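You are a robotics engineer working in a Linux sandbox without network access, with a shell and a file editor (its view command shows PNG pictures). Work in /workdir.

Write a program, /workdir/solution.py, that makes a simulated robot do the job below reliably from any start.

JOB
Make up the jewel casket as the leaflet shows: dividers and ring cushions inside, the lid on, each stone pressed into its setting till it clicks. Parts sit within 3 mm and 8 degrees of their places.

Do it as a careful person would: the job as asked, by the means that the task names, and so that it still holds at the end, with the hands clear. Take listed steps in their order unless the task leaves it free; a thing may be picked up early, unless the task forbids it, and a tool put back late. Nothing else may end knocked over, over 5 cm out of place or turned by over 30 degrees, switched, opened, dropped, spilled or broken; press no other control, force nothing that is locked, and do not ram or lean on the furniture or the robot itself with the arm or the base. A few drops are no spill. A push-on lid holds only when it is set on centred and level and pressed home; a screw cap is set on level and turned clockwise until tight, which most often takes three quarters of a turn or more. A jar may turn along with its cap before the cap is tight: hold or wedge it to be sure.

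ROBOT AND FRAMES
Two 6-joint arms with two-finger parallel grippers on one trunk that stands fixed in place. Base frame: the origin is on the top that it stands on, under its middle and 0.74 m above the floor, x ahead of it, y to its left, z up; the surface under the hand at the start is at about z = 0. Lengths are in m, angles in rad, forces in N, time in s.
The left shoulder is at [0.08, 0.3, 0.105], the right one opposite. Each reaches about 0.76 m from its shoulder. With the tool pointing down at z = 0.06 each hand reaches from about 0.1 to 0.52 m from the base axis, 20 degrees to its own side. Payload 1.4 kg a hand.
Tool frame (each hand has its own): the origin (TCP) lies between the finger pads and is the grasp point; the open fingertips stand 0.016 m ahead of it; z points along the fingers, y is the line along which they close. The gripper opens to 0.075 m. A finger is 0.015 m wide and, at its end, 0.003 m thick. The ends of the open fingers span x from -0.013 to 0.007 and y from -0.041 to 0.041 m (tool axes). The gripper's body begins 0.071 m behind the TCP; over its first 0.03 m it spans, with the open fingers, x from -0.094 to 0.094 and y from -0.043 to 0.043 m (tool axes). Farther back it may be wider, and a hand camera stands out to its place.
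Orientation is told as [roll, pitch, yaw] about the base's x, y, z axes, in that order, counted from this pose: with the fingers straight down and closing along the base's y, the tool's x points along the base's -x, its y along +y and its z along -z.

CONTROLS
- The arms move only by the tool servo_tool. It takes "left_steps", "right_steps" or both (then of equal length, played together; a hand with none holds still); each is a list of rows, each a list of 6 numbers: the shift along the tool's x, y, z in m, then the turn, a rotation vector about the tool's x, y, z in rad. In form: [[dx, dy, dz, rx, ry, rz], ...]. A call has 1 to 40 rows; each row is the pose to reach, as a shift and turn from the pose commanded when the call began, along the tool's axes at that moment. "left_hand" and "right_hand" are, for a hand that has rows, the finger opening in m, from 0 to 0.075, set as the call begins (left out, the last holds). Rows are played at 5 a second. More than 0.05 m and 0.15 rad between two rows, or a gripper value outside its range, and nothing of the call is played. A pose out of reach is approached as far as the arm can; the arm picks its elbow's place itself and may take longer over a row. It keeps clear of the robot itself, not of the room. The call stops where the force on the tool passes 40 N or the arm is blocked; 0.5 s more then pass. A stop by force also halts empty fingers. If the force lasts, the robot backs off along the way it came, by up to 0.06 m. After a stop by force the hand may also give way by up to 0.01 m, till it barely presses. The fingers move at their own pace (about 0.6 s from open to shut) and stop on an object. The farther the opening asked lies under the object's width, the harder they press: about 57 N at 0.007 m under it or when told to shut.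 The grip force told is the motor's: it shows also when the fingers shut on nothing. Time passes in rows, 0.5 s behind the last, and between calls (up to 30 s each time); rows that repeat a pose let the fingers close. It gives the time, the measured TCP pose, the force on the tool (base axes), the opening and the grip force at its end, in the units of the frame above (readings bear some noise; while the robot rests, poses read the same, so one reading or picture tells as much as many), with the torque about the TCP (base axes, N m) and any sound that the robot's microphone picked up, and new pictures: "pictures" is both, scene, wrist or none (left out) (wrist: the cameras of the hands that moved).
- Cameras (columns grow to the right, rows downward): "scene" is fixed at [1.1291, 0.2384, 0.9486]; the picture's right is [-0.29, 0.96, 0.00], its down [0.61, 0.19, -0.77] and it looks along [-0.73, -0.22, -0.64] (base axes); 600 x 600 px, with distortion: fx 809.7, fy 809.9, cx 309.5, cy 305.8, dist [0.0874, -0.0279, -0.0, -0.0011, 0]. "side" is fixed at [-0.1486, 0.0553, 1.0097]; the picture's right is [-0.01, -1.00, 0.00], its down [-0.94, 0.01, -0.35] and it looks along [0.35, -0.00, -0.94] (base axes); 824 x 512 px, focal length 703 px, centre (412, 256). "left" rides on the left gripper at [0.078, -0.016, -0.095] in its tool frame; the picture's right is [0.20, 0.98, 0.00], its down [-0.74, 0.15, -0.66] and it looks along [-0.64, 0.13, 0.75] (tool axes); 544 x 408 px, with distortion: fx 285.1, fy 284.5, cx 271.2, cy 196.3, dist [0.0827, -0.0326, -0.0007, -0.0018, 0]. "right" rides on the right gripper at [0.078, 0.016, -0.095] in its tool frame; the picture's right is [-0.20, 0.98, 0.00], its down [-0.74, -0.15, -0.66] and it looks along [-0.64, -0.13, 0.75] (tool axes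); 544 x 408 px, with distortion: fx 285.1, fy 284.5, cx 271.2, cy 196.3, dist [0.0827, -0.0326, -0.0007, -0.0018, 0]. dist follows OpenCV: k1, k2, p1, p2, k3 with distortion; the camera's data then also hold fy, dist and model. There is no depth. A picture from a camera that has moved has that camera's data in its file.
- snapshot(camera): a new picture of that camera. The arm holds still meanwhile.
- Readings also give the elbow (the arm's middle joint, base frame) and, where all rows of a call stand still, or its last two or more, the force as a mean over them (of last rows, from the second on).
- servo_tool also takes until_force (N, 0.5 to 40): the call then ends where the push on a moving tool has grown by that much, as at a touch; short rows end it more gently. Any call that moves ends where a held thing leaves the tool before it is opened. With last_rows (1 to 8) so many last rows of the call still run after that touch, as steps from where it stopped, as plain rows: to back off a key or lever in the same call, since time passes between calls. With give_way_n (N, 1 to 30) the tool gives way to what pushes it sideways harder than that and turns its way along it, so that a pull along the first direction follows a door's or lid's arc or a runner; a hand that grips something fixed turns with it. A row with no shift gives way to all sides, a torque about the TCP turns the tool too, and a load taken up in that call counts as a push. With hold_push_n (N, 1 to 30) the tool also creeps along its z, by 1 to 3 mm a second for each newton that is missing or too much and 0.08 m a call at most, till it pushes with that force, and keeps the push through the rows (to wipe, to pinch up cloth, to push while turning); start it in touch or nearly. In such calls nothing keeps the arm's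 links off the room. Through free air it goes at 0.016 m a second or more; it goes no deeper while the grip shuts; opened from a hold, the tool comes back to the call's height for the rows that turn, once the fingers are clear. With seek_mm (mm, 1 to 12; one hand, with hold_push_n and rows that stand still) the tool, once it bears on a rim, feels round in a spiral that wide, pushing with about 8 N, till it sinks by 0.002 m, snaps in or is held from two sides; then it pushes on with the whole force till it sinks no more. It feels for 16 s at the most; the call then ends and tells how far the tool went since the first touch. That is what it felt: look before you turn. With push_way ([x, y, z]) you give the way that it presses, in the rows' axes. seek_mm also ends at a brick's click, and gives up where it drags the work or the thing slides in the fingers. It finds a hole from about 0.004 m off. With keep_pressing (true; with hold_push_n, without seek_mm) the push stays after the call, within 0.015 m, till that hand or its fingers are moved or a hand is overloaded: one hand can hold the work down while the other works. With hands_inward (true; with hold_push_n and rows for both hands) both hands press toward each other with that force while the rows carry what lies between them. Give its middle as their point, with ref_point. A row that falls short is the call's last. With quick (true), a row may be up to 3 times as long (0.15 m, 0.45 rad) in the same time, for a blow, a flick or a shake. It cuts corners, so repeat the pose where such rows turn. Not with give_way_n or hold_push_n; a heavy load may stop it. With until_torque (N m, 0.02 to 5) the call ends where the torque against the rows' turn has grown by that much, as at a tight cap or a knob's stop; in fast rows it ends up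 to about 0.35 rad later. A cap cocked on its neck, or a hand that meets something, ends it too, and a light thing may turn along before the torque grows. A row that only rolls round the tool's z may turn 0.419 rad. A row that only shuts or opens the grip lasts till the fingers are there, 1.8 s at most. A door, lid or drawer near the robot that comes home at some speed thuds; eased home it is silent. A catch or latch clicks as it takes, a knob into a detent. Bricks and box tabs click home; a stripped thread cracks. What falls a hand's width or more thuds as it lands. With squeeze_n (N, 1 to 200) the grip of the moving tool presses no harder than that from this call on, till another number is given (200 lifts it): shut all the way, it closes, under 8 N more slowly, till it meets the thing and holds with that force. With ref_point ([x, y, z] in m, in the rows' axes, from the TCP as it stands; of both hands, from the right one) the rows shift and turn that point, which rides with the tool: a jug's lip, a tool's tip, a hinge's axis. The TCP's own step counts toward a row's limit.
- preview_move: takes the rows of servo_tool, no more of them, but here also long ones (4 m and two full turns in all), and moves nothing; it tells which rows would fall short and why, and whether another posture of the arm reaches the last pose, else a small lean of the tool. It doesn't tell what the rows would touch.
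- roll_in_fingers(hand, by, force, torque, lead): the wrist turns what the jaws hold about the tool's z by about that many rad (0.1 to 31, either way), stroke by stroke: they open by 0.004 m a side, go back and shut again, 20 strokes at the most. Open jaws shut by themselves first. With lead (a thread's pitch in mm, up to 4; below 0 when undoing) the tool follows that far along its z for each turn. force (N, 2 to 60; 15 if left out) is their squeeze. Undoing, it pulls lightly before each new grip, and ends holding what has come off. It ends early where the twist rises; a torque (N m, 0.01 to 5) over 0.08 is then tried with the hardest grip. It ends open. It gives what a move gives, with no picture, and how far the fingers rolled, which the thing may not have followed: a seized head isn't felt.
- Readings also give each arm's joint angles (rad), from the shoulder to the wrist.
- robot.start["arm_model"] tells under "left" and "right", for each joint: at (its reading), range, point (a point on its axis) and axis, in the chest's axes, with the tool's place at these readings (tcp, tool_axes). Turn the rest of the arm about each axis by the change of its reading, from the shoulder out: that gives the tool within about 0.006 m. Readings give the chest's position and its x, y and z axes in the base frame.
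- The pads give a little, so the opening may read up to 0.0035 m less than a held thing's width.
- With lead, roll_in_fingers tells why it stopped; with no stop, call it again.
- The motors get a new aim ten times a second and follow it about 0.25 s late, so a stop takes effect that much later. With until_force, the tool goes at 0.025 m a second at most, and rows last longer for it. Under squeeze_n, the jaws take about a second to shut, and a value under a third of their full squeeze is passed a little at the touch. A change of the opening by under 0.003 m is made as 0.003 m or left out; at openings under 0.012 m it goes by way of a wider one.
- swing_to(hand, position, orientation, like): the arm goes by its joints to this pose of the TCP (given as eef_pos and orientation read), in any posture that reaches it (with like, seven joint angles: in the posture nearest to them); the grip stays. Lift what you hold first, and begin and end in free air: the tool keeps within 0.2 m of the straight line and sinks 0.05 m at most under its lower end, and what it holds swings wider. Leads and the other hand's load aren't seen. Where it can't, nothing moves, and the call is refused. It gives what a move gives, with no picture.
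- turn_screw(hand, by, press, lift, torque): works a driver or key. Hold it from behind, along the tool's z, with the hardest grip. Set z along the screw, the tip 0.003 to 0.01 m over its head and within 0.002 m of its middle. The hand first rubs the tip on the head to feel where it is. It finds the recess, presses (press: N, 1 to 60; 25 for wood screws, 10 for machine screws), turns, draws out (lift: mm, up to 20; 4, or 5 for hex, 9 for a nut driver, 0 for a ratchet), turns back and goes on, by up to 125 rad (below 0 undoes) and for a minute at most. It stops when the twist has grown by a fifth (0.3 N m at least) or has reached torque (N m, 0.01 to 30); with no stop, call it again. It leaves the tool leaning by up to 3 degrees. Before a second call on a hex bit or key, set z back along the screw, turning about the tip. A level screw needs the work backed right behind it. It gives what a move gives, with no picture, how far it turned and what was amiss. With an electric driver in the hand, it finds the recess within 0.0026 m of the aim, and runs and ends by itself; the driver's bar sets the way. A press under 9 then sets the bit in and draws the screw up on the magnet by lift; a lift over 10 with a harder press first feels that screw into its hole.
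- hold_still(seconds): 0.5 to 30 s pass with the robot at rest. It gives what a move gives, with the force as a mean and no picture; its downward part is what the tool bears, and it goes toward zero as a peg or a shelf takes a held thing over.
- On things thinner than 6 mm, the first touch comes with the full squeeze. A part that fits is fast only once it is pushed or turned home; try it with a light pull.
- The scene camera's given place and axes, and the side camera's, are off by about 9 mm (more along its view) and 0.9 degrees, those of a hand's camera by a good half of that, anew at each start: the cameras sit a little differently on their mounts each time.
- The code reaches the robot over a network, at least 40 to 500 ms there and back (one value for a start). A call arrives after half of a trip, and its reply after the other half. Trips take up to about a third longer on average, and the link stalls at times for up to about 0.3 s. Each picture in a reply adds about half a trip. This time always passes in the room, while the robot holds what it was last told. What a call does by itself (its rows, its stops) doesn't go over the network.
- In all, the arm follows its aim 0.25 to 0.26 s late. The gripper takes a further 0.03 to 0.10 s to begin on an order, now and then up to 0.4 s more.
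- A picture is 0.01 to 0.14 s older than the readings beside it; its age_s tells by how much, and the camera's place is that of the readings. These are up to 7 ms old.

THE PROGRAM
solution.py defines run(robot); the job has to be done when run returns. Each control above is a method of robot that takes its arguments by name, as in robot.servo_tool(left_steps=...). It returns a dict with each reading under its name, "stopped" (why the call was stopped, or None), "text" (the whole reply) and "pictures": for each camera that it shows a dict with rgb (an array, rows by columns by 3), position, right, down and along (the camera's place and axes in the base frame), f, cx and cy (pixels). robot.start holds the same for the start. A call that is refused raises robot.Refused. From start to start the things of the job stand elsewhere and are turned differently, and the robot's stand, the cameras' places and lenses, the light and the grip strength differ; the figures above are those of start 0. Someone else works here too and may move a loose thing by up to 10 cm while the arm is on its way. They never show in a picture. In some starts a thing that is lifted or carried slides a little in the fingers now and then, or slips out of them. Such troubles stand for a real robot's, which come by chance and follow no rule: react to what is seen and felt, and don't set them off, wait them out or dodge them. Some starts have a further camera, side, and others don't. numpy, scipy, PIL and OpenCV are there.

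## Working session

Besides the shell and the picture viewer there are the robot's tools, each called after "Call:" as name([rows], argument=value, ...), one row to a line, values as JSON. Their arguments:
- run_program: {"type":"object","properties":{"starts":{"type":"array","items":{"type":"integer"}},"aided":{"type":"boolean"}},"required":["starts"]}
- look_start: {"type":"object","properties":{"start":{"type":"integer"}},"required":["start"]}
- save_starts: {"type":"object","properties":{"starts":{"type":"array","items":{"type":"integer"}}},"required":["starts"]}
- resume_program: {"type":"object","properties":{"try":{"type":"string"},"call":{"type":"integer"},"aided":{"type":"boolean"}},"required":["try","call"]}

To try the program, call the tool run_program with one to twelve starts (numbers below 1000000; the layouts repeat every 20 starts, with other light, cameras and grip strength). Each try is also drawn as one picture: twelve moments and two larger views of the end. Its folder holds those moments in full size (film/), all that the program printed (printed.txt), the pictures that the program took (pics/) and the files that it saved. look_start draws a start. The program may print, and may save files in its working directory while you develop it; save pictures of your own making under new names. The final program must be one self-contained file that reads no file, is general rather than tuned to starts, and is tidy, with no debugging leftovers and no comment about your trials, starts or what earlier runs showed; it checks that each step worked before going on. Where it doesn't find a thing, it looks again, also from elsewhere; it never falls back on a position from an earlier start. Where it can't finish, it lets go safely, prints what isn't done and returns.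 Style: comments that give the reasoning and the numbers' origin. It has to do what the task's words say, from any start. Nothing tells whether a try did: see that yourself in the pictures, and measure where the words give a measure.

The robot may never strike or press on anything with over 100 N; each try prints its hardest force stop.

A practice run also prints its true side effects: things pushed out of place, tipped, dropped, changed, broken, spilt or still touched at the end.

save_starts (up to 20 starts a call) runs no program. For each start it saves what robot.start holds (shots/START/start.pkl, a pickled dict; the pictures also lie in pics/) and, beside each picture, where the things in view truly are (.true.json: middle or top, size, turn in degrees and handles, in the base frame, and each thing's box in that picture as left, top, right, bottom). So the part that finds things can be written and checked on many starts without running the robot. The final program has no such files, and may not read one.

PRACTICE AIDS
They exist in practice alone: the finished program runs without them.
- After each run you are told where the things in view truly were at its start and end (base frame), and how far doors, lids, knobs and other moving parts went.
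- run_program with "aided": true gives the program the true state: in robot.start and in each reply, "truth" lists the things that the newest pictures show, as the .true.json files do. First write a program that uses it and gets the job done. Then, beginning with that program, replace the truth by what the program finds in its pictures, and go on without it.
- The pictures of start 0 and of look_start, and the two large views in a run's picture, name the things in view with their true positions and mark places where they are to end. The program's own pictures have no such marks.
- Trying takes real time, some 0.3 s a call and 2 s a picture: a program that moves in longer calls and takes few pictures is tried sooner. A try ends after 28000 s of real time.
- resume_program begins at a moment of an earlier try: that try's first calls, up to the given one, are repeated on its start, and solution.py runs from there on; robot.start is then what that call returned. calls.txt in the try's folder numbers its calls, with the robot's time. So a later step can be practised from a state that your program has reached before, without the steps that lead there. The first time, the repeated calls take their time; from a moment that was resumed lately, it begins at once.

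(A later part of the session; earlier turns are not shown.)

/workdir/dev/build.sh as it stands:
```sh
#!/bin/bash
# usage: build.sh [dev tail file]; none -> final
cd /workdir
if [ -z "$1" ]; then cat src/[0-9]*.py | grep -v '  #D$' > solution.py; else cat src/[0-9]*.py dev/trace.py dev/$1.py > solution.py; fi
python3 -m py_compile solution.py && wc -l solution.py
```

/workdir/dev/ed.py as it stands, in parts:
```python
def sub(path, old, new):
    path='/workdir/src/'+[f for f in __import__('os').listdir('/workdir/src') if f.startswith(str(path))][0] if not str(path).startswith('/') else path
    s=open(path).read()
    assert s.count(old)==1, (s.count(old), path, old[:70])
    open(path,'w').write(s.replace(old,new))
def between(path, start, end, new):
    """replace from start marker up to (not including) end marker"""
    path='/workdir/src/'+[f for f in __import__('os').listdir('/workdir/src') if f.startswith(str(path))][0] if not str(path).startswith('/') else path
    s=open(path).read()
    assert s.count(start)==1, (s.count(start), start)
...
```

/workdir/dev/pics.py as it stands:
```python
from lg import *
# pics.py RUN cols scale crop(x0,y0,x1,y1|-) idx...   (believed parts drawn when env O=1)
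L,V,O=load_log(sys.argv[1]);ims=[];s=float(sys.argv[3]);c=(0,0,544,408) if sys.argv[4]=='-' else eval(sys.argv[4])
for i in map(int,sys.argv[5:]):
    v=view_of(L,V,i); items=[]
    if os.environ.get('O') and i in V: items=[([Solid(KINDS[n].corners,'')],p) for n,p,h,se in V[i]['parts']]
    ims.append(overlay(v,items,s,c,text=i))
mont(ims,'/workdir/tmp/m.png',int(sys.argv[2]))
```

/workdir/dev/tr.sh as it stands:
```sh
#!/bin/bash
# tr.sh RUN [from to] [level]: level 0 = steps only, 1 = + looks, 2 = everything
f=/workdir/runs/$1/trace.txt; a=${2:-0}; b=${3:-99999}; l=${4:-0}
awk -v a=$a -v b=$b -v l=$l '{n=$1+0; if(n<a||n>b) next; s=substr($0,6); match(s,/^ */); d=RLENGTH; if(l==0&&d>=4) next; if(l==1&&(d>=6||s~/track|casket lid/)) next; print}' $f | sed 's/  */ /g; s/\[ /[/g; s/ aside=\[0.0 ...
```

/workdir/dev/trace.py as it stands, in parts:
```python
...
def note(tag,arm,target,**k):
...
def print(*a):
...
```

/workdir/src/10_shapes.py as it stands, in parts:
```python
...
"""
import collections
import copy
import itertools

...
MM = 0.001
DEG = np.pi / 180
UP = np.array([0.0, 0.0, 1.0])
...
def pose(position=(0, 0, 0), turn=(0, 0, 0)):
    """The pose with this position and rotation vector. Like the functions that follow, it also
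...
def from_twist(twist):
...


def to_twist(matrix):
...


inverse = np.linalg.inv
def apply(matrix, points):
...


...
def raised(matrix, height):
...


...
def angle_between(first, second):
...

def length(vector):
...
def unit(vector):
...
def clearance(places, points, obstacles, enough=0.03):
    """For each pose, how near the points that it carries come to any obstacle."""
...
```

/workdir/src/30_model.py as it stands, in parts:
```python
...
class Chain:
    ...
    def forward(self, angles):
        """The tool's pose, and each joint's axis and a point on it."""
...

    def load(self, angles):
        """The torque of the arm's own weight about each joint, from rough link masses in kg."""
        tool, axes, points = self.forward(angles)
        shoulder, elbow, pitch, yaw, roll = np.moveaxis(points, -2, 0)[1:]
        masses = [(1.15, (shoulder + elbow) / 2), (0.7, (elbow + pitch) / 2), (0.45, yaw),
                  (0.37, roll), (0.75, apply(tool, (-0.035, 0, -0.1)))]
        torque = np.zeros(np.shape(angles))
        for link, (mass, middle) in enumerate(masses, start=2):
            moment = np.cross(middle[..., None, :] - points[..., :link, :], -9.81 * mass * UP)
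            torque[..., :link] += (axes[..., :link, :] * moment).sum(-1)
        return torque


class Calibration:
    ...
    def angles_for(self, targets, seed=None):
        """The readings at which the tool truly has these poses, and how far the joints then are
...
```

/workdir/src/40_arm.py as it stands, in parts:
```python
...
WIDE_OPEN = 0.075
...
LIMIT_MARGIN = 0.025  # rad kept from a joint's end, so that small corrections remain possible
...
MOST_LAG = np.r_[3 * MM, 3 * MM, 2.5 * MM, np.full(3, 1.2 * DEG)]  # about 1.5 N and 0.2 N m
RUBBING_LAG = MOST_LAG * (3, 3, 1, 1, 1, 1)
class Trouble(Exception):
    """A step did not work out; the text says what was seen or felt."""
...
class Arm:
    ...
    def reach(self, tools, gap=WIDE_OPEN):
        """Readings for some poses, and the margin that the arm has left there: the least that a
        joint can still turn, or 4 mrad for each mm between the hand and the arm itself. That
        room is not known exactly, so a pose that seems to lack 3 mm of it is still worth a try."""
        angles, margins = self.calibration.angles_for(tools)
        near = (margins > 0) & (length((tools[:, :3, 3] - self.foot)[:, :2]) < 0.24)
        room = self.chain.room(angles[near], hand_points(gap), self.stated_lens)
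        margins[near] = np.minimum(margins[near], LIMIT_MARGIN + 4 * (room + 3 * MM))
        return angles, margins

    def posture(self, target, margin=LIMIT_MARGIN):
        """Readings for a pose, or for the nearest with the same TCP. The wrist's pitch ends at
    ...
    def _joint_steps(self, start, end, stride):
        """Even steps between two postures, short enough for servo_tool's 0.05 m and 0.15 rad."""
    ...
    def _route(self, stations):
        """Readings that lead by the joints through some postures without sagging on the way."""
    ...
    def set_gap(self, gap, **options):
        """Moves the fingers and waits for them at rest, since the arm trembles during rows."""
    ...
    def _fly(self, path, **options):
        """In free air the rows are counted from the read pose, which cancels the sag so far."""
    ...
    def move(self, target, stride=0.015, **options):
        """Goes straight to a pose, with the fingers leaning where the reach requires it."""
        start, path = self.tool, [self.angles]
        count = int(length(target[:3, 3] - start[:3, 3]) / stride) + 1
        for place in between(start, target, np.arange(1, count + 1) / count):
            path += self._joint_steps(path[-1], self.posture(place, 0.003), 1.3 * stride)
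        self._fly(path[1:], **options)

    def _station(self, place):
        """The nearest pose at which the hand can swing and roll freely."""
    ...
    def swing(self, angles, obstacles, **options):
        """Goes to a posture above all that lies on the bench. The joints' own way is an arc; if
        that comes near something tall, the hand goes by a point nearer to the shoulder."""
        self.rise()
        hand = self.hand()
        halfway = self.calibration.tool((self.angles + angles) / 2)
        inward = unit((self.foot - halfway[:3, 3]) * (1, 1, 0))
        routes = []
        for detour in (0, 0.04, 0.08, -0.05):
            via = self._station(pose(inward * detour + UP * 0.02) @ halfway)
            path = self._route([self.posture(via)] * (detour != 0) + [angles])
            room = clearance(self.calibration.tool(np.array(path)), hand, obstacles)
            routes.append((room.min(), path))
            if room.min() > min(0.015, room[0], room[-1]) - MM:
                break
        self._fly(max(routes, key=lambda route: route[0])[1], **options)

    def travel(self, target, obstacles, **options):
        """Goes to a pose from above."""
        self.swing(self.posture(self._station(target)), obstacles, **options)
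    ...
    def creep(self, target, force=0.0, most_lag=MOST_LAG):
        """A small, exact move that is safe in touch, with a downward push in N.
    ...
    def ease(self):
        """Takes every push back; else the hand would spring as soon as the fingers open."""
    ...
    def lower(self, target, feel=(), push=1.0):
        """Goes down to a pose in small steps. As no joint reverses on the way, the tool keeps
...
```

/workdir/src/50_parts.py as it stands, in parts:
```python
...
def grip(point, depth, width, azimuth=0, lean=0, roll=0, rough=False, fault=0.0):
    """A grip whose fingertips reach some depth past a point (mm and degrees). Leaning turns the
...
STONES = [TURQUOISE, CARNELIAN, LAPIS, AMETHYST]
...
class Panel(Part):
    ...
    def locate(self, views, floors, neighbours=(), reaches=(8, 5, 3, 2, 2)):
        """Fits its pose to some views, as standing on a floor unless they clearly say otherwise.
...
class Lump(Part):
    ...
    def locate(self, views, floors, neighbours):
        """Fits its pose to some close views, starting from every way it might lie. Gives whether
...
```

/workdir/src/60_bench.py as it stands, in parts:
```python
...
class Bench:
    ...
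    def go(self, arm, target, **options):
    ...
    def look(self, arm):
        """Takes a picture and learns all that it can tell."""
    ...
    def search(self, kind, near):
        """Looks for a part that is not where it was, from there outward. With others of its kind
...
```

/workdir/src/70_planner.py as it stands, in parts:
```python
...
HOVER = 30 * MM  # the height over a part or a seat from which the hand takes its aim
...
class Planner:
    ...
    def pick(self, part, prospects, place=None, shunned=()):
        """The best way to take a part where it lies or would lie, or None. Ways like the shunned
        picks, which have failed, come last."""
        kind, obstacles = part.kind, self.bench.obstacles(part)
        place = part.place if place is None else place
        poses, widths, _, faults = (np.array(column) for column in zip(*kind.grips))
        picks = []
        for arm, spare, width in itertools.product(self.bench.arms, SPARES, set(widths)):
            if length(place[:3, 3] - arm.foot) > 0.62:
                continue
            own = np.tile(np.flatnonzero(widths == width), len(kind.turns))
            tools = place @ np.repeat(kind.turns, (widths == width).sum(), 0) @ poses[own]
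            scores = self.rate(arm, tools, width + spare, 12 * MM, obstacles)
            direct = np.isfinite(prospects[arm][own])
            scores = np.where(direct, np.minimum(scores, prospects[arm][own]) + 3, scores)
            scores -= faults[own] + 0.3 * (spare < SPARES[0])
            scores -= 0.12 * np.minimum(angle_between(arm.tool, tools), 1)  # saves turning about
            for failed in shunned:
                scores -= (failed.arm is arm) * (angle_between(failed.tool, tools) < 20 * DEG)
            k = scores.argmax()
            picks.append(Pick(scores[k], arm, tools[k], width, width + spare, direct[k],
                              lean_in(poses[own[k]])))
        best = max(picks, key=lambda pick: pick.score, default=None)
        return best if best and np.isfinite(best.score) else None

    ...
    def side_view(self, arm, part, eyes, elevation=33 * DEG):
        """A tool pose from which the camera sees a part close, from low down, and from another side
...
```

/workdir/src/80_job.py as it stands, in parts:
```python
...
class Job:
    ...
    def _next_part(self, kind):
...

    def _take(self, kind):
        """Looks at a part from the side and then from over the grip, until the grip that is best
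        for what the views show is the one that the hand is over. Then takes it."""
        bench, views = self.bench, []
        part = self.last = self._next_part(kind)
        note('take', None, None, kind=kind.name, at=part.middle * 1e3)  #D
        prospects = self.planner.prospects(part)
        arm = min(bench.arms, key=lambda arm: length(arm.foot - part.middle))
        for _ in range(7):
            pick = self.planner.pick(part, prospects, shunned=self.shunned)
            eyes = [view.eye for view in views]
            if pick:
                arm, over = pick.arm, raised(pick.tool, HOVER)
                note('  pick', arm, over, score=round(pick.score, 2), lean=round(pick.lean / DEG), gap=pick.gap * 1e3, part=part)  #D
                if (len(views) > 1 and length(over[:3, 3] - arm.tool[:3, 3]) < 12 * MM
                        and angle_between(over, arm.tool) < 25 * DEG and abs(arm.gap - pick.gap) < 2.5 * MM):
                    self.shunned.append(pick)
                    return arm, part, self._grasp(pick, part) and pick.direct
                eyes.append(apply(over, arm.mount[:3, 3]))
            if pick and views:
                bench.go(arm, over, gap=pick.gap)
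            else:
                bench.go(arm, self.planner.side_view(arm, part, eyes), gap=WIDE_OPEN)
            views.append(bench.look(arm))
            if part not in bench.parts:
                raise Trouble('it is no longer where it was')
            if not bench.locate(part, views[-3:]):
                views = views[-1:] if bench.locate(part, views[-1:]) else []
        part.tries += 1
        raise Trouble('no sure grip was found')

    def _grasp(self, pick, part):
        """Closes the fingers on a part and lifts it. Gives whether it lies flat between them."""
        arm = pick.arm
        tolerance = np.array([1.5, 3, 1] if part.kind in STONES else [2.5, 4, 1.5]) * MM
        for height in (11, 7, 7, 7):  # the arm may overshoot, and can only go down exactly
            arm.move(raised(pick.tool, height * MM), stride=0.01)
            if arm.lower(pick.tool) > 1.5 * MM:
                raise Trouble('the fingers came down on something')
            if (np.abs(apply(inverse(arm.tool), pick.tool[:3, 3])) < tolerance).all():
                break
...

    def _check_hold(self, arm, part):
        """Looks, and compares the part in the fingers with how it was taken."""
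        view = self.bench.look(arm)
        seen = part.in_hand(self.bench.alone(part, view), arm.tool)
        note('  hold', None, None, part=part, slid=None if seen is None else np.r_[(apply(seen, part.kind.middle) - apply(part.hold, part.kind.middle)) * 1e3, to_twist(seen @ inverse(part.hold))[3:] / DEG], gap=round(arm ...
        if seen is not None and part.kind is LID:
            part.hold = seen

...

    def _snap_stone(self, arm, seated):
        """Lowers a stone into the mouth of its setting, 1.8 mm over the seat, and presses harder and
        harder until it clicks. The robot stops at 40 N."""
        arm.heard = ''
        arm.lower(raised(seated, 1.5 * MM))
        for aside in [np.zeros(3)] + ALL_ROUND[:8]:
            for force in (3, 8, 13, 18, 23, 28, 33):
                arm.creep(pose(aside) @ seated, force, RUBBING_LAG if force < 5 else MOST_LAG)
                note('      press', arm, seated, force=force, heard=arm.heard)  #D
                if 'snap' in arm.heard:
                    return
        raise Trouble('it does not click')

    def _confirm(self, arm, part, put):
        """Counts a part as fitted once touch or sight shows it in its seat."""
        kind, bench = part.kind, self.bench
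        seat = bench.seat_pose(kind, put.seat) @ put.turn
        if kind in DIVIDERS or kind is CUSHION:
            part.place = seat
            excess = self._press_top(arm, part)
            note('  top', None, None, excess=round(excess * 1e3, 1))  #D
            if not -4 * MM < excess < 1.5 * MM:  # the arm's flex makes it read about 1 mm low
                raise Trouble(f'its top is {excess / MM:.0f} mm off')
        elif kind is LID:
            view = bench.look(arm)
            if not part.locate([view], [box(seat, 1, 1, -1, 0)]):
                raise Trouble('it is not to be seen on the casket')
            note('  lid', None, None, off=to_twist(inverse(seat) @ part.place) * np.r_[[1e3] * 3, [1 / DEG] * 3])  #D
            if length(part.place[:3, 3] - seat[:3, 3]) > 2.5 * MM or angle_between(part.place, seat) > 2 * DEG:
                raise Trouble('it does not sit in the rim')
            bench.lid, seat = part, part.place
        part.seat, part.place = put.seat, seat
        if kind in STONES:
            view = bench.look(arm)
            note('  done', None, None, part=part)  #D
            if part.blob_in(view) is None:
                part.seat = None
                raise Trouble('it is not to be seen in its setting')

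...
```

```bash
cd /workdir && grep -h '\*\*' runs/013_start*/trace.txt | grep -v fitted | cut -c1-110 | awk '{$1=""; print}' | sort | uniq -c; for s in 0 1 2 3 4 5; do echo -n "$s: "; grep -E 'press.*heard=snap' runs/013_start$s/trace.txt | sed 's/.*force=//; s/ heard.*//' | tr '\n' ' '; echo; done; dev/tr.sh 013_start0 740 822 2 | grep -v -E "track|casket|mount" | cut -c1-150 | head -70
```

```text
      6  ** carnelian: no sure grip was found
      1  ** carnelian: the right arm cannot reach that far
      2  ** cushion: it is no longer where it was
      1  ** cushion: its top is 11 mm off
      3  ** cushion: no sure grip was found
      1  ** cushion: the fingers came down on something
      1  ** cushion: the fingers closed on nothing
      2  ** lapis: it does not click
      7  ** lapis: it is no longer where it was
      2  ** lid: it slipped out of the fingers
      1  ** long divider: it does not clear the rim
      2  ** turquoise: it does not click
      1  ** turquoise: it is no longer where it was
      1  ** turquoise: no sure grip was found
      1  ** turquoise: the fingers came down on something
      2  ** turquoise: the left arm was stopped in row 3 (left hand): the arm was blocked; the commanded pose is n
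     10  ** turquoise: the right arm cannot reach that far
0: 18 18 18 18 18 
1: 13 18 18 13 18 18 18 18 18 
2: 18 18 18 18 13 13 18 18 18 
3: 
4: 18 18 18 18 18 18 18 
5: 18 13 18 
 742 in hand planes=20 cost=49
 742 hold est[-30.3 50.1 69.5] y-90 t0 true[-31 50 68] y33 t0 slid=[1.6 -0.1 1.8 0.0 -5.3 -0.0] gap=12.3
 743 lower r d[-0.3 0.4 9.1] r[-0.0 -0.0 0.0] F[-0.1 -1.9 -1.6] sunk=2.3
 744 lower r d[-0.4 0.6 7.0] r[-0.0 -0.1 0.0] F[0.7 1.1 0.0] sunk=2.1
 745 lower r d[-0.3 -0.2 4.8] r[0.0 0.1 0.2] F[1.0 1.5 0.7] sunk=2.2
 746 lower r d[0.4 0.6 1.5] r[0.2 -0.1 0.1] F[0.2 1.3 0.6] sunk=3.3
 747 lower r d[-0.2 -0.0 1.1] r[0.1 0.0 -0.0] F[-2.5 -4.0 -1.9] sunk=0.3
 748 lower r d[0.0 0.1 0.9] r[0.1 -0.1 -0.1] F[0.9 0.8 0.2] sunk=0.3
 749 lower r d[0.1 -0.0 0.8] r[0.1 0.1 -0.0] F[0.1 -0.3 -0.1] sunk=0.0
 750 lower r d[0.1 -0.0 0.8] r[0.1 0.1 -0.0] F[-0.5 -0.3 -0.7] sunk=0.0
 751 press r d[0.5 0.6 1.0] r[-0.1 0.0 0.0] F[-1.1 -1.8 3.3] force=3 heard=
 752 press r d[0.7 0.2 0.5] r[0.2 -0.4 0.0] F[1.5 0.9 10.6] force=8 heard=
 753 press r d[0.8 0.3 0.0] r[0.1 -0.3 0.0] F[-0.1 -0.5 12.8] force=13 heard=
 754 !! heard=snap
 754 press r d[0.8 0.5 -1.3] r[-0.2 -0.0 0.0] F[-0.7 -1.7 17.3] force=18 heard=snap
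 754 in r d[0.8 0.5 -1.3] r[-0.2 -0.0 0.0] at[-28 50 67]
 757 gap want=18.3 before=18.3 now=18.3
 760 done est[-29.8 49.2 56.4] y90 t0 true[-30 49 56] y33 t0
 760 ** turquoise: fitted
 760 take kind=carnelian at=[-148.3 -95.5 7.0]
 760 pick r d[119.9 145.6 47.5] r[0.1 -0.2 14.9] at[-28 50 97] est[-148.3 -95.5 7.0] y0 t0 true[-149 -96 7] y39 t0 score=3.5 lean=0 gap=30.0
 765 locate kind=carnelian planes=[36] up=5 tilted=20 tilt=0
 765 pick l d[84.6 492.2 111.3] r[1.1 -1.9 -3.3] at[-65 397 161] est[-149.8 -95.2 7.0] y37 t0 true[-149 -96 7] y39 t0 score=3.53 lean=0 gap=30.0
 772 locate kind=carnelian planes=[36, 36] up=17 tilted=30 tilt=0
 772 pick l d[-0.7 -1.4 1.2] r[-0.2 0.0 -1.3] at[-150 -97 51] est[-148.9 -95.7 7.2] y39 t0 true[-149 -96 7] y39 t0 score=3.53 lean=0 gap=30.0
 774 lower l d[-0.2 -0.4 7.7] r[0.1 -0.1 0.2] F[-0.4 0.8 0.1] sunk=3.9
 775 lower l d[-0.0 0.1 5.2] r[0.1 -0.2 0.2] F[-0.3 0.6 -0.1] sunk=2.5
 776 lower l d[-0.1 -0.3 4.4] r[-0.1 -0.2 0.2] F[0.1 0.4 0.2] sunk=0.8
 777 lower l d[-0.8 0.9 1.1] r[0.2 0.2 -0.3] F[0.8 0.9 0.3] sunk=3.3
 778 lower l d[-0.4 0.5 -2.4] r[-0.0 0.1 -0.1] F[-0.3 -0.4 0.2] sunk=3.5
 780 lower l d[-0.2 -0.3 3.2] r[0.1 0.2 -0.0] F[0.6 -1.4 -0.3] sunk=0.4
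 781 lower l d[0.6 -0.9 2.2] r[-0.2 -0.3 -0.1] F[0.5 -0.9 0.5] sunk=1.0
 782 lower l d[0.3 0.4 0.0] r[0.1 -0.2 0.3] F[-0.6 -0.2 0.3] sunk=2.2
 784 gap want=0.0 before=12.3 now=12.3
 784 closed l d[0.1 0.9 0.1] r[0.1 -0.2 0.2] at[-149 -95 20] gap=12.3 width=14.0
 786 in hand planes=20 cost=13
 786 hold est[-148.7 -94.8 7.1] y39 t0 true[-150 -95 7] y39 t0 slid=[0.3 0.0 0.4 -0.4 -0.4 -0.2] gap=12.3
 787 put l d[-177.5 -93.1 -32.6] r[0.1 -0.2 128.8] at[-148 -94 37] seat=0
 792 in hand planes=23 cost=23
 792 hold est[28.7 -1.5 88.2] y-90 t0 true[29 -1 88] y-90 t0 slid=[-0.4 0.3 0.3 -0.9 4.7 0.7] gap=12.3
 795 in hand planes=21 cost=23
 795 hold est[29.2 -0.5 68.9] y-90 t0 true[29 0 69] y-90 t0 slid=[-0.7 0.2 0.5 -0.7 5.0 0.5] gap=12.3
 796 lower l d[-0.5 0.9 7.5] r[0.3 0.2 0.0] F[0.0 -1.0 0.1] sunk=3.4
 797 lower l d[0.7 0.2 7.1] r[0.1 0.1 0.0] F[-1.7 0.0 0.2] sunk=0.4
 798 lower l d[0.9 -0.1 2.9] r[-0.1 -0.0 0.0] F[0.0 -0.5 0.4] sunk=4.2
 799 lower l d[0.4 -0.4 0.4] r[-0.3 0.1 0.0] F[0.1 -1.3 0.7] sunk=2.4
 800 press l d[0.0 -0.8 -0.1] r[-0.2 -0.0 0.0] F[0.9 0.5 5.2] force=3 heard=
 801 press l d[-0.1 -0.9 -0.1] r[-0.4 -0.1 -0.0] F[1.4 -2.4 8.3] force=8 heard=
 802 press l d[0.5 -0.7 -0.7] r[-0.2 -0.0 0.0] F[-2.1 2.3 11.3] force=13 heard=
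 803 !! heard=snap
 803 press l d[0.1 -1.0 -1.8] r[0.1 0.1 -0.0] F[-0.1 -1.7 16.9] force=18 heard=snap
 803 in l d[0.1 -1.0 -1.8] r[0.1 0.1 -0.0] at[30 -2 67]
 806 gap want=18.3 before=18.3 now=18.3
 809 done est[30.0 0.4 56.4] y90 t0 true[30 0 56] y-90 t0
 809 ** carnelian: fitted
 809 take kind=carnelian at=[-95.7 -313.7 19.0]
 809 pick r d[30.6 -88.3 96.5] r[-1.3 -0.9 56.0] at[-65 -402 158] est[-95.7 -313.7 19.0] y0 t0 true[-101 -319 7] y158 t0 score=0.58 lean=0 gap=38.0
 815 locate kind=carnelian planes=[36] up=65 tilted=59 tilt=4
 815 pick r d[3.7 6.8 28.7] r[-16.4 -11.8 52.6] at[-96 -312 79] est[-100.3 -319.4 7.8] y162 t4 true[-101 -319 7] y158 t0 score=-0.45 lean=0 gap=37.000
 816 ** carnelian: the right arm cannot reach that far
 818 take kind=carnelian at=[-100.3 -319.4 7.8]
 818 pick r d[2.2 6.2 63.4] r[-16.7 -12.0 52.5] at[-97 -313 114] est[-100.3 -319.4 7.8] y162 t4 true[-101 -319 7] y158 t0 score=-0.45 lean=0 gap=37.00
 822 pick r d[-12.9 3.1 59.9] r[-11.5 2.0 91.7] at[-112 -316 110] est[-100.3 -319.4 7.8] y162 t4 true[-101 -319 7] y158 t0 score=-0.45 lean=0 gap=37.0
```

```bash
cd /workdir && cat > dev/slid.py <<'E'
import sys,glob,re,numpy as np,collections
np.set_printoptions(suppress=True,linewidth=200,precision=1,floatmode='fixed')
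D=collections.defaultdict(list)
for pat in sys.argv[1:]:
  for f in sorted(glob.glob(f'/workdir/runs/{pat}*/trace.txt')):
    for l in open(f):
        if l[5:].startswith('take'): kind=l.split('kind=')[1].split(' at')[0]
        if l[5:].startswith('  hold'):
            g=lambda k:np.array([float(x) for x in re.search(k+r'\[(.*?)\]',l).group(1).split()])
            if 'slid=None' in l: D[kind+' None'].append(f.split('/')[3][1:]+':'+l.split()[0]); continue
            e=g('est')-g('true') if 'true[' in l else np.full(3,np.nan)
            D[kind].append((f.split('/')[3][1:3]+'/'+f.split('/')[3][9:]+':'+l.split()[0],g('slid='),e))
for k,v in D.items():
    if 'None' in k: print(k,len(v),v[:6]); continue
    S=np.array([x[1] for x in v]); print(k,len(v),'med',np.median(S,0),'p90',np.percentile(np.abs(S),90,axis=0))
    out=[x for x in v if np.abs(x[1][:3]).max()>2.5 or np.linalg.norm(x[2][:2])>2.5]
    for x in out[:int(__import__('os').environ.get('N',5))]: print('     ',x[0],x[1],'est-true',x[2])
E
python3 dev/slid.py 013
```

```text
long divider 20 med [ 0.1  0.0 -0.6  0.1  0.1  0.0] p90 [0.9 0.2 1.3 0.2 0.8 0.1]
short divider 36 med [ 0.2  0.1 -0.6  0.0  0.1  0.0] p90 [0.7 0.2 1.5 0.2 0.8 0.1]
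cushion 46 med [-2.2  0.0  2.2 -2.7 -1.8 -1.3] p90 [ 3.2  0.4  3.5  8.3 16.9  6.2]
      13/0:324 [-1.6 -0.3  3.4 -2.2  1.6 -2.4] est-true [-1.1 -0.8  0.0]
      13/0:330 [-1.9 -0.3  3.7 -3.5 -0.4 -0.2] est-true [ 0.1 -0.1  0.7]
      13/0:333 [-1.7 -0.2  3.2 -2.7  2.1 -1.7] est-true [0.5 0.1 1.0]
      13/1:314 [ -3.3   0.4   2.7   5.2 -20.0   3.4] est-true [-0.1 -0.4 -0.9]
      13/1:321 [-3.1  0.5  1.0 -3.0 21.6 -5.5] est-true [ 0.7 -0.4  0.0]
lid 17 med [ 0.0  0.0 -0.1  0.0  0.0  0.0] p90 [0.7 0.1 0.6 0.3 0.3 0.3]
turquoise 72 med [ 0.3  0.0  0.1  0.0 -0.8  0.0] p90 [1.4 0.2 0.8 0.5 4.4 0.1]
carnelian 23 med [-0.7 -0.1  0.3  0.2  2.4  0.2] p90 [1.5 0.3 1.2 0.7 4.9 0.7]
turquoise None 1 ['13_start1:525']
lapis 23 med [-0.3 -0.1  0.3  0.3  2.0  0.0] p90 [0.7 0.2 1.1 0.5 3.0 0.3]
      13/4:973 [-0.2 -0.2 -0.9  0.3  2.4  0.0] est-true [ 0.6  2.6 -0.4]
      13/4:1049 [-0.6 -0.2 -0.9  0.5  2.1  0.0] est-true [ 0.8  2.5 -0.8]
      13/4:1128 [-0.6 -0.2 -1.0  0.6  2.8 -0.1] est-true [ 1.1 -2.4 -1.3]
amethyst 6 med [ 0.5  0.1  0.2 -0.1 -0.8  0.0] p90 [1.1 0.2 0.8 0.4 2.1 0.0]
```

```bash
cd /workdir && python3 - <<'E'
import sys; sys.path.insert(0,'dev')
from ed import *
sub(10,"import collections\n","import collections\nimport contextlib\n")
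sub(30,'''    def load(self, angles):
''','''    def apart(self, angles):
        """How much further than needed wrist and TCP stay from the other arm's first axis. The
        robot ends a move at about 0.11 m from the upper arm that stands there."""
        tool, _, points = self.forward(angles)
        spots = np.concatenate([points[..., 3:, :], tool[..., None, :3, 3]], -2)
        return length(spots[..., :2] - self.points[0, :2] * (1, -1)).min(-1) - 0.13

    def load(self, angles):
''')
sub(40,'''        joint can still turn, or 4 mrad for each mm between the hand and the arm itself. That
        room is not known exactly, so a pose that seems to lack 3 mm of it is still worth a try."""
        angles, margins = self.calibration.angles_for(tools)
''','''        joint can still turn, or 4 mrad for each mm between the hand and either arm. That room is
        not known exactly, so a pose that seems to lack 3 mm of it is still worth a try."""
        angles, margins = self.calibration.angles_for(tools)
        margins = np.minimum(margins, LIMIT_MARGIN + 4 * self.chain.apart(angles))
''')
sub(40,'''        for place in between(start, target, np.arange(1, count + 1) / count):
            path += self._joint_steps(path[-1], self.posture(place, 0.003), 1.3 * stride)
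        self._fly(path[1:], **options)
''','''        for place in between(start, target, np.arange(1, count) / count):
            with contextlib.suppress(Trouble):  # the joints' own way bridges such a stretch
                path += self._joint_steps(path[-1], self.posture(place, 0.003), 1.3 * stride)
        path += self._joint_steps(path[-1], self.posture(target, 0.003), 1.3 * stride)
        self._fly(path[1:], **options)
''')
sub(40,'''            via = self._station(pose(inward * detour + UP * 0.02) @ halfway)
            path = self._route([self.posture(via)] * (detour != 0) + [angles])
            room = clearance(self.calibration.tool(np.array(path)), hand, obstacles)
            routes.append((room.min(), path))
            if room.min() > min(0.015, room[0], room[-1]) - MM:
                break
        self._fly''','''            via = self._station(pose(inward * detour + UP * 0.02) @ halfway)
            with contextlib.suppress(Trouble):
                path = self._route([self.posture(via), angles] if detour else [angles])
                room = clearance(self.calibration.tool(np.array(path)), hand, obstacles)
                routes.append((room.min(), path))
                if room.min() > min(0.015, room[0], room[-1]) - MM:
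                    break
        if not routes:
            raise Trouble(f'the {self.side} arm finds no way there')
        self._fly''')
sub(70,'''                scores -= (failed.arm is arm) * (angle_between(failed.tool, tools) < 20 * DEG)
''','''                scores -= 2 * (failed.arm is arm) * (angle_between(failed.tool, tools) < 20 * DEG)
''')
between(80,'''    def _take(self, kind):''','''    def _check_hold(''','''    def _take(self, kind):
        """Looks at a part from the side and then from over the grip, until the grip that is best
        for what the views show is the one that the hand is over. Then takes it. If two views leave
        it unsure which way up the part lies, a third comes from yet another side."""
        bench, views = self.bench, []
        part = self.last = self._next_part(kind)
        note('take', None, None, kind=kind.name, at=part.middle * 1e3)  #D
        prospects = self.planner.prospects(part)
        arm = min(bench.arms, key=lambda arm: length(arm.foot - part.middle))
        for _ in range(9):
            pick = self.planner.pick(part, prospects, shunned=self.shunned)
            eyes = [view.eye for view in views]
            settled = len(views) > (1 if part.sure else 3)
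            if pick:
                arm, over = pick.arm, raised(pick.tool, HOVER)
                note('  pick', arm, over, score=round(pick.score, 2), lean=round(pick.lean / DEG), gap=pick.gap * 1e3, part=part)  #D
                if settled and self._is_over(pick):
                    self.shunned.append(pick)
                    return arm, part, self._grasp(pick, part) and pick.direct
                eyes.append(apply(over, arm.mount[:3, 3]))
            if pick and (settled or len(views) % 2):
                self.shunned.append(pick)
                bench.go(arm, over, gap=pick.gap)
                if self._is_over(pick):
                    self.shunned.pop()
            else:
                bench.go(arm, self.planner.side_view(arm, part, eyes), gap=WIDE_OPEN)
            views.append(bench.look(arm))
            if part not in bench.parts:
                raise Trouble('it is no longer where it was')
            if not bench.locate(part, views[-4:]):
                views = views[-1:] if bench.locate(part, views[-1:]) else []
        part.tries += 1
        raise Trouble('no sure grip was found')

    @staticmethod
    def _is_over(pick):
        """Whether the hand is near enough for its calibration to hold all the way to the grip."""
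        arm, over = pick.arm, raised(pick.tool, HOVER)
        return (length(over[:3, 3] - arm.tool[:3, 3]) < 12 * MM
                and angle_between(over, arm.tool) < 25 * DEG and abs(arm.gap - pick.gap) < 2.5 * MM)

    def _grasp(self, pick, part):
        """Closes the fingers on a part and lifts it. Gives whether it lies flat between them."""
        arm = pick.arm
        tolerance = np.array([1.5, 3, 1] if part.kind in STONES else [2.5, 4, 1.5]) * MM
        for height in (11, 7, 7, 7):  # the arm may overshoot, and can only go down exactly
            arm.move(raised(pick.tool, height * MM), stride=0.01)
            if arm.lower(pick.tool) > 1.5 * MM:
                raise Trouble('the fingers came down on something')
            if (np.abs(apply(inverse(arm.tool), pick.tool[:3, 3])) < tolerance).all():
                break
        # Closing centres the part between the pads; along them, it stays where it lay.
        offset = to_twist(inverse(arm.tool) @ pick.tool) * (1, 0, 1, 0, 1, 0)
        arm.set_gap(0, squeeze_n=part.kind.squeeze)
        note('  closed', arm, pick.tool, gap=round(arm.gap * 1e3, 1), width=pick.width * 1e3)  #D
        if not 0.4 * pick.width < arm.gap < pick.width + 3 * MM:
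            found = 'something wider' if arm.gap > pick.width else 'nothing'
            arm.set_gap(pick.gap, squeeze_n=200)
            raise Trouble(f'the fingers closed on {found}')
        arm.load, arm.load_gap = part, arm.gap
        part.hold = from_twist(offset) @ inverse(pick.tool) @ part.place
        self.source = arm.tool
        self._check_hold(arm, part)  #D
        arm.move(raised(arm.tool, 20 * MM), stride=0.006)
        return arm.gap < pick.width + 0.5 * MM

''')
between(80,'''    def _snap_stone(''','''    def _confirm(''','''    def _snap_stone(self, arm, seated):
        """Lowers a stone into the mouth of its setting, 1.8 mm over the seat, and presses harder and
        harder until it clicks. If it does not, it may stand on the bezel, so it is lifted and tried
        a little aside: first along the pads, where its place is least sure. The hardest push comes
        last, and stays under the 40 N at which the robot stops."""
        arm.heard = ''
        along, across = unit(np.cross(arm.tool[:3, 1], UP)), arm.tool[:3, 1] * (1, 1, 0)
        for x, y, most in ((0, 0, 23), (1.4, 0, 23), (-1.4, 0, 23), (0, 1.2, 23), (0, -1.2, 23), (0, 0, 33)):
            goal = pose((along * x + across * y) * MM) @ seated
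            arm.lower(raised(goal, 1.5 * MM))
            for force in range(3, most + 1, 5):
                arm.creep(goal, force, RUBBING_LAG if force < 5 else MOST_LAG)
                note('      press', arm, seated, force=force, heard=arm.heard)  #D
                if 'snap' in arm.heard:
                    return
            note('  no click', arm, seated)  #D
            arm.ease()
            arm.move(raised(seated, 9 * MM), stride=0.005)
        raise Trouble('it does not click')

''')
E
bash dev/build.sh full
```

```text
2482 solution.py
```

Call:
run_program(starts=[6], aided=true)

```text
start 6: the program ran to its end; ended at 1662 s after 1251 calls; force stops 0; side effects: none; picture: runs/019_start6/film.png
truly, at the start (base frame, m): long divider middle [0.23, 0.202, 0.023], turned -90.0 degrees; short divider middle [0.325, 0.137, 0.023], turned 0.0 degrees; short divider middle [0.325, 0.192, 0.023], turned 0.0 degrees; ring cushion middle [0.287, 0.299, 0.022], turned 76.0 degrees; ring cushion middle [0.377, 0.3, 0.022], turned -102.0 degrees; casket lid middle [0.377, -0.173, 0.027], turned -90.0 degrees; round turquoise stone middle [0.149, 0.218, 0.007], turned 20.0 degrees; round turquoise stone middle [0.163, -0.253, 0.007], turned -24.0 degrees; round turquoise stone middle [0.39, 0.046, 0.019], turned 7.0 degrees; round turquoise stone middle [0.393, -0.323, 0.007], turned 61.0 degrees; oval carnelian stone middle [0.178, -0.091, 0.007], turned -61.0 degrees; oval carnelian stone middle [0.343, -0.331, 0.007], turned 52.0 degrees; square lapis stone middle [0.28, -0.123, 0.019], turned -90.0 degrees; square lapis stone middle [0.412, -0.272, 0.019], turned -129.0 degrees; round amethyst stone middle [0.326, -0.294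, 0.019], turned -108.0 degrees; casket leaflet middle [0.555, 0.042, 0.133], turned -91.0 degrees
truly, at the end (base frame, m): long divider middle [0.316, 0.003, 0.027], turned -90.0 degrees; short divider middle [0.315, -0.019, 0.027], turned 0.0 degrees; short divider middle [0.316, 0.025, 0.027], turned 0.0 degrees; ring cushion middle [0.336, 0.003, 0.026], turned 90.0 degrees; ring cushion middle [0.295, 0.003, 0.026], turned -90.0 degrees; casket lid middle [0.316, 0.003, 0.055], turned -90.0 degrees; round turquoise stone middle [0.345, 0.053, 0.056], turned -146.0 degrees; round turquoise stone middle [0.287, -0.047, 0.056], turned 47.0 degrees; round turquoise stone middle [0.345, -0.047, 0.056], turned -157.0 degrees; round turquoise stone middle [0.287, 0.053, 0.056], turned -86.0 degrees; oval carnelian stone middle [0.346, 0.003, 0.056], turned -89.0 degrees; oval carnelian stone middle [0.286, 0.003, 0.056], turned 88.0 degrees; square lapis stone middle [0.316, -0.033, 0.056], turned 0.0 degrees; square lapis stone middle [0.316, 0.039, 0.056], turned 180.0 degrees; round amethyst stone middle [0.316, 0.003, 0.074], turned -69.0 degrees; casket body middle [0.315, 0.003, 0.029], turned -90.0 degrees
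83 long divider: it does not clear the rim
462 cushion: no sure grip was found
511 cushion: no sure grip was found
690 turquoise: it is no longer where it was
887 carnelian: no sure grip was found
916 carnelian: the fingers came down on something
947 carnelian: the fingers came down on something
calls 1252 pics 154 cpu 129
```

```bash
cd /workdir && ls runs/019_start6 | head -20; cat runs/019_start6/printed.txt | head -5; dev/tr.sh 019_start6 60 100 2 | grep -v -E "track|casket|mount" | cut -c1-130 | head -40;  dev/tr.sh 019_start6 410 545 1 | cut -c1-170
```

```text
calls.txt
film
film.png
log.pkl
pics
printed.txt
solution.py
trace.txt
83 long divider: it does not clear the rim
462 cushion: no sure grip was found
511 cushion: no sure grip was found
690 turquoise: it is no longer where it was
887 carnelian: no sure grip was found
 63 in hand n=44 share=1.0 q=0.99
 63 hold est[1.5 1.6 82.5] y-90 t1 true[1 1 84] y-90 t1 slid=[-0.3 0.3 -1.2 0.1 0.5 0.0] gap=2.3
 66 in hand n=44 share=1.0 q=0.99
 66 hold est[0.8 0.4 69.5] y-90 t0 true[0 0 71] y-90 t1 slid=[-0.3 0.3 -1.2 0.1 0.5 0.0] gap=2.3
 67 lower l d[-1.6 -1.0 9.9] r[0.3 -0.0 -0.1] F[0.3 -1.3 0.3] sunk=3.2
 68 lower l d[-1.7 -1.0 8.6] r[-0.4 -0.0 -0.2] F[1.4 -1.4 0.3] sunk=1.3
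 69 lower l d[-0.3 -0.0 8.1] r[-0.4 -0.0 -0.2] F[-0.7 0.6 0.6] sunk=0.5
 70 lower l d[0.4 -0.2 6.0] r[-0.2 -0.1 -0.2] F[0.1 -0.2 -0.1] sunk=2.1
 71 lower l d[-0.0 0.4 4.0] r[0.2 0.1 0.1] F[0.4 -0.6 0.1] sunk=2.1
 72 lower l d[0.5 -0.2 1.5] r[0.1 0.0 0.1] F[0.3 0.8 0.3] sunk=2.4
 73 lower l d[-0.0 0.3 -1.1] r[0.3 0.2 0.0] F[0.5 0.0 0.5] sunk=2.6
 74 wall l d[-0.9 -0.1 -2.2] r[0.1 0.1 0.0] F[0.1 -0.9 0.4]
 75 wall l d[0.1 0.5 -0.1] r[-0.2 -0.1 0.1] F[0.7 -1.4 -0.1]
 76 wall l d[-0.1 1.4 0.3] r[-0.5 -0.1 -0.0] F[-1.8 1.1 -0.8]
 77 wall l d[-0.6 2.3 1.8] r[-0.1 0.0 -0.0] F[0.0 -0.2 0.6]
 78 lower l d[1.3 2.6 3.4] r[0.1 0.1 0.2] F[-1.2 2.7 -1.4] sunk=1.5
 79 lower l d[0.4 0.3 2.1] r[0.3 -0.0 -0.2] F[-0.9 2.2 0.9] sunk=1.3
 80 lower l d[0.5 0.3 2.3] r[0.3 -0.0 -0.1] F[0.7 0.4 1.7] sunk=-0.2
 81 lower l d[0.4 0.2 2.4] r[0.1 -0.1 -0.1] F[1.1 -1.2 1.7] sunk=-0.3
 82 lower l d[0.2 0.4 2.2] r[0.1 -0.1 -0.1] F[-0.9 -0.4 2.1] sunk=-0.1
 83 lower l d[0.2 0.3 2.2] r[-0.1 -0.2 -0.1] F[1.3 -1.1 2.5] sunk=-0.1
 83 ** long divider: it does not clear the rim
 85 put l d[0.3 2.7 76.0] r[-1.0 -0.4 -0.1] at[0 15 116] seat=0
 89 in hand n=44 share=1.0 q=0.99
 89 hold est[0.1 0.2 83.5] y-90 t0 true[0 0 85] y-90 t0 slid=[-0.3 0.3 -1.1 0.1 0.6 0.0] gap=2.3
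 92 in hand n=44 share=1.0 q=0.99
 92 hold est[0.1 0.5 68.0] y-90 t0 true[0 0 69] y-90 t0 slid=[-0.3 0.3 -1.2 0.1 0.5 0.0] gap=2.3
 93 lower l d[-0.3 -0.3 10.9] r[0.6 -0.4 0.2] F[2.1 -4.4 0.4] sunk=0.8
 94 lower l d[-1.5 -1.0 7.8] r[-0.0 0.0 0.1] F[1.0 -1.2 0.7] sunk=3.1
 95 lower l d[-0.5 -0.2 6.2] r[-0.2 0.3 -0.3] F[0.3 -1.3 0.0] sunk=1.6
 96 lower l d[-0.1 0.4 2.9] r[-0.2 -0.0 -0.1] F[0.8 -1.2 0.1] sunk=3.3
 97 lower l d[0.2 0.5 2.6] r[-0.2 -0.0 -0.1] F[-0.3 0.9 -0.7] sunk=0.4
 98 lower l d[0.7 0.3 2.4] r[0.0 -0.3 0.1] F[-1.3 1.7 -0.3] sunk=0.2
 99 lower l d[-0.3 0.1 -0.8] r[0.2 0.3 0.1] F[0.1 0.5 -0.4] sunk=3.1
 100 wall l d[-0.5 -0.8 -2.0] r[0.3 0.2 0.1] F[-2.1 0.5 -0.5]
 415 touch l d[-1.0 1.1 -2.5] r[0.2 -0.1 0.0] at[17 1 49] across=1.0
 417 top excess=-2.5
 417 ** cushion: fitted
 417 take kind=cushion at=[-2.3 3.0 21.8]
 422 new kind=cushion at=[5.4 -40.6 21.8]
 427 locate kind=cushion planes=[17] cost=144 margin=8 tilt=0
 427 locate kind=cushion planes=[17] cost=144 margin=8 tilt=0
 432 locate kind=cushion planes=[9] cost=115 margin=0 tilt=90
 432 locate kind=cushion planes=[9] cost=115 margin=0 tilt=90
 437 locate kind=cushion planes=[11] cost=79 margin=22 tilt=53
 437 locate kind=cushion planes=[11] cost=79 margin=22 tilt=53
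 442 locate kind=cushion planes=[20] cost=149 margin=19 tilt=0
 442 locate kind=cushion planes=[20] cost=149 margin=19 tilt=0
 447 locate kind=cushion planes=[20] cost=314 margin=0 tilt=90
 447 locate kind=cushion planes=[20] cost=314 margin=0 tilt=90
 452 locate kind=cushion planes=[23] cost=222 margin=2 tilt=0
 452 locate kind=cushion planes=[23] cost=222 margin=2 tilt=0
 457 locate kind=cushion planes=[22] cost=184 margin=11 tilt=40
 457 locate kind=cushion planes=[22] cost=184 margin=11 tilt=40
 462 locate kind=cushion planes=[16] cost=120 margin=23 tilt=53
 462 locate kind=cushion planes=[16] cost=120 margin=23 tilt=53
 462 ** cushion: no sure grip was found
 465 take kind=cushion at=[5.4 -40.6 21.8]
 465 pick l d[-37.2 32.0 46.5] r[-5.0 -8.0 109.6] at[-32 -6 114] est[5.4 -40.6 21.8] y0 t0 true[20 -1 26] y90 t0 score=3.08 lean=12 gap=46.0
 469 new kind=carnelian at=[23.9 34.4 19.0]
 469 locate kind=cushion planes=[14] cost=166 margin=16 tilt=0
 469 locate kind=cushion planes=[14] cost=166 margin=16 tilt=0
 469 pick r d[-109.5 -363.8 92.0] r[-4.8 2.3 -53.8] at[-104 -406 159] est[5.4 -40.6 21.8] y0 t0 true[20 -1 26] y90 t0 score=3.05 lean=6 gap=55.0
 475 locate kind=cushion planes=[27] cost=379 margin=0 tilt=90
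 475 locate kind=cushion planes=[27] cost=379 margin=0 tilt=90
 475 pick l d[-80.0 435.5 93.4] r[4.1 6.2 124.5] at[-75 396 161] est[5.4 -40.6 21.8] y0 t0 true[20 -1 26] y90 t0 score=2.89 lean=6 gap=46.0
 481 pick l d[1.9 -2.8 12.4] r[-4.8 -7.8 109.7] at[7 -40 80] est[5.4 -40.6 21.8] y0 t0 true[20 -1 26] y90 t0 score=3.08 lean=12 gap=46.0
 486 locate kind=cushion planes=[15] cost=160 margin=9 tilt=99
 486 locate kind=cushion planes=[15] cost=160 margin=9 tilt=99
 486 pick l d[-0.3 -0.4 37.0] r[-13.3 -19.3 109.1] at[5 -41 104] est[5.4 -40.6 21.8] y0 t0 true[20 -1 26] y90 t0 score=3.07 lean=0 gap=55.0
 491 locate kind=cushion planes=[10] cost=73 margin=10 tilt=47
 491 locate kind=cushion planes=[10] cost=73 margin=10 tilt=47
 491 pick l d[-0.5 -0.2 37.5] r[-13.3 -19.3 108.6] at[5 -41 105] est[5.4 -40.6 21.8] y0 t0 true[20 -1 26] y90 t0 score=3.05 lean=0 gap=55.0
 496 pick l d[-0.9 -2.2 39.6] r[-9.2 -13.3 109.2] at[5 -41 107] est[5.4 -40.6 21.8] y0 t0 true[20 -1 26] y90 t0 score=3.06 lean=6 gap=55.0
 501 locate kind=cushion planes=[18] cost=152 margin=12 tilt=113
 501 locate kind=cushion planes=[18] cost=152 margin=12 tilt=113
 501 pick l d[-1.0 -0.4 38.8] r[-12.7 -19.3 108.7] at[4 -41 106] est[5.4 -40.6 21.8] y0 t0 true[20 -1 26] y90 t0 score=3.05 lean=0 gap=55.0
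 506 locate kind=cushion planes=[18] cost=193 margin=0 tilt=90
 506 locate kind=cushion planes=[18] cost=193 margin=0 tilt=90
 506 pick l d[-0.1 0.0 38.0] r[-13.3 -19.3 108.7] at[5 -41 106] est[5.4 -40.6 21.8] y0 t0 true[20 -1 26] y90 t0 score=3.05 lean=0 gap=55.0
 511 ** cushion: no sure grip was found
 514 take kind=cushion at=[62.3 297.2 21.8]
 514 pick l d[-57.3 -336.8 49.3] r[17.5 -12.3 -69.3] at[5 -40 117] est[62.3 297.2 21.8] y0 t0 true[62 298 22] y-102 t0 score=3.83 lean=0 gap=55.0
 518 locate kind=cushion planes=[36] cost=9 margin=32 tilt=0
 518 pick l d[1.5 -0.4 -3.4] r[2.0 -34.9 31.7] at[63 297 64] est[61.3 297.9 22.0] y77 t0 true[62 298 22] y-102 t0 score=3.85 lean=0 gap=55.0
 523 mount side=left share=0.87 at=[79.5 -20.8 -101.3]
 523 locate kind=cushion planes=[36, 36] cost=17 margin=32 tilt=0
 523 pick l d[0.5 0.2 2.0] r[0.0 -0.3 -0.4] at[62 298 70] est[61.1 297.5 22.0] y78 t0 true[62 298 22] y-102 t0 score=3.95 lean=0 gap=55.0
 531 closed l d[-0.7 0.1 -1.2] r[0.0 0.0 0.1] at[60 298 36] gap=33.5 width=39.0
 533 in hand planes=26 cost=62
 533 hold est[60.9 297.6 21.8] y78 t0 true[63 298 22] y-102 t0 slid=[-3.6 -0.3 2.4 -3.9 0.5 -0.9] gap=33.5
 534 put l d[80.2 297.8 -1.4] r[0.1 0.1 -12.4] at[59 298 53] seat=0
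 539 in hand planes=11 cost=67
 539 hold est[-21.7 0.4 86.7] y90 t0 true[-20 0 87] y-90 t0 slid=[-2.5 0.0 -0.8 -1.5 5.4 -2.4] gap=33.5
 542 in hand planes=12 cost=39
 542 hold est[-20.0 -1.1 73.6] y90 t0 true[-19 -1 74] y-90 t0 slid=[-2.8 -0.1 1.3 3.8 15.2 -5.1] gap=33.5
```

```bash
cd /workdir && grep -E " (new|lost) " runs/019_start6/trace.txt | awk '$1>45' | sed 's/  */ /g' | tr '\n' ';'; O=1 python3 dev/pics.py 019_start6 3 0.9 60,0,500,330 $(grep -E " new kind=cushion" runs/019_start6/trace.txt | awk '$1>45{print $1}' | head -2) 469
```

```text
 373 new kind=cushion at=[-2.3 3.0 21.8]; 422 new kind=cushion at=[ 5.4 -40.6 21.8]; 469 new kind=carnelian at=[23.9 34.4 19.0]; 690 lost kind=turquoise at=[-151.2 -254.0 7.0]; 700 new kind=turquoise at=[-197.7 -172.8 7.0];
```

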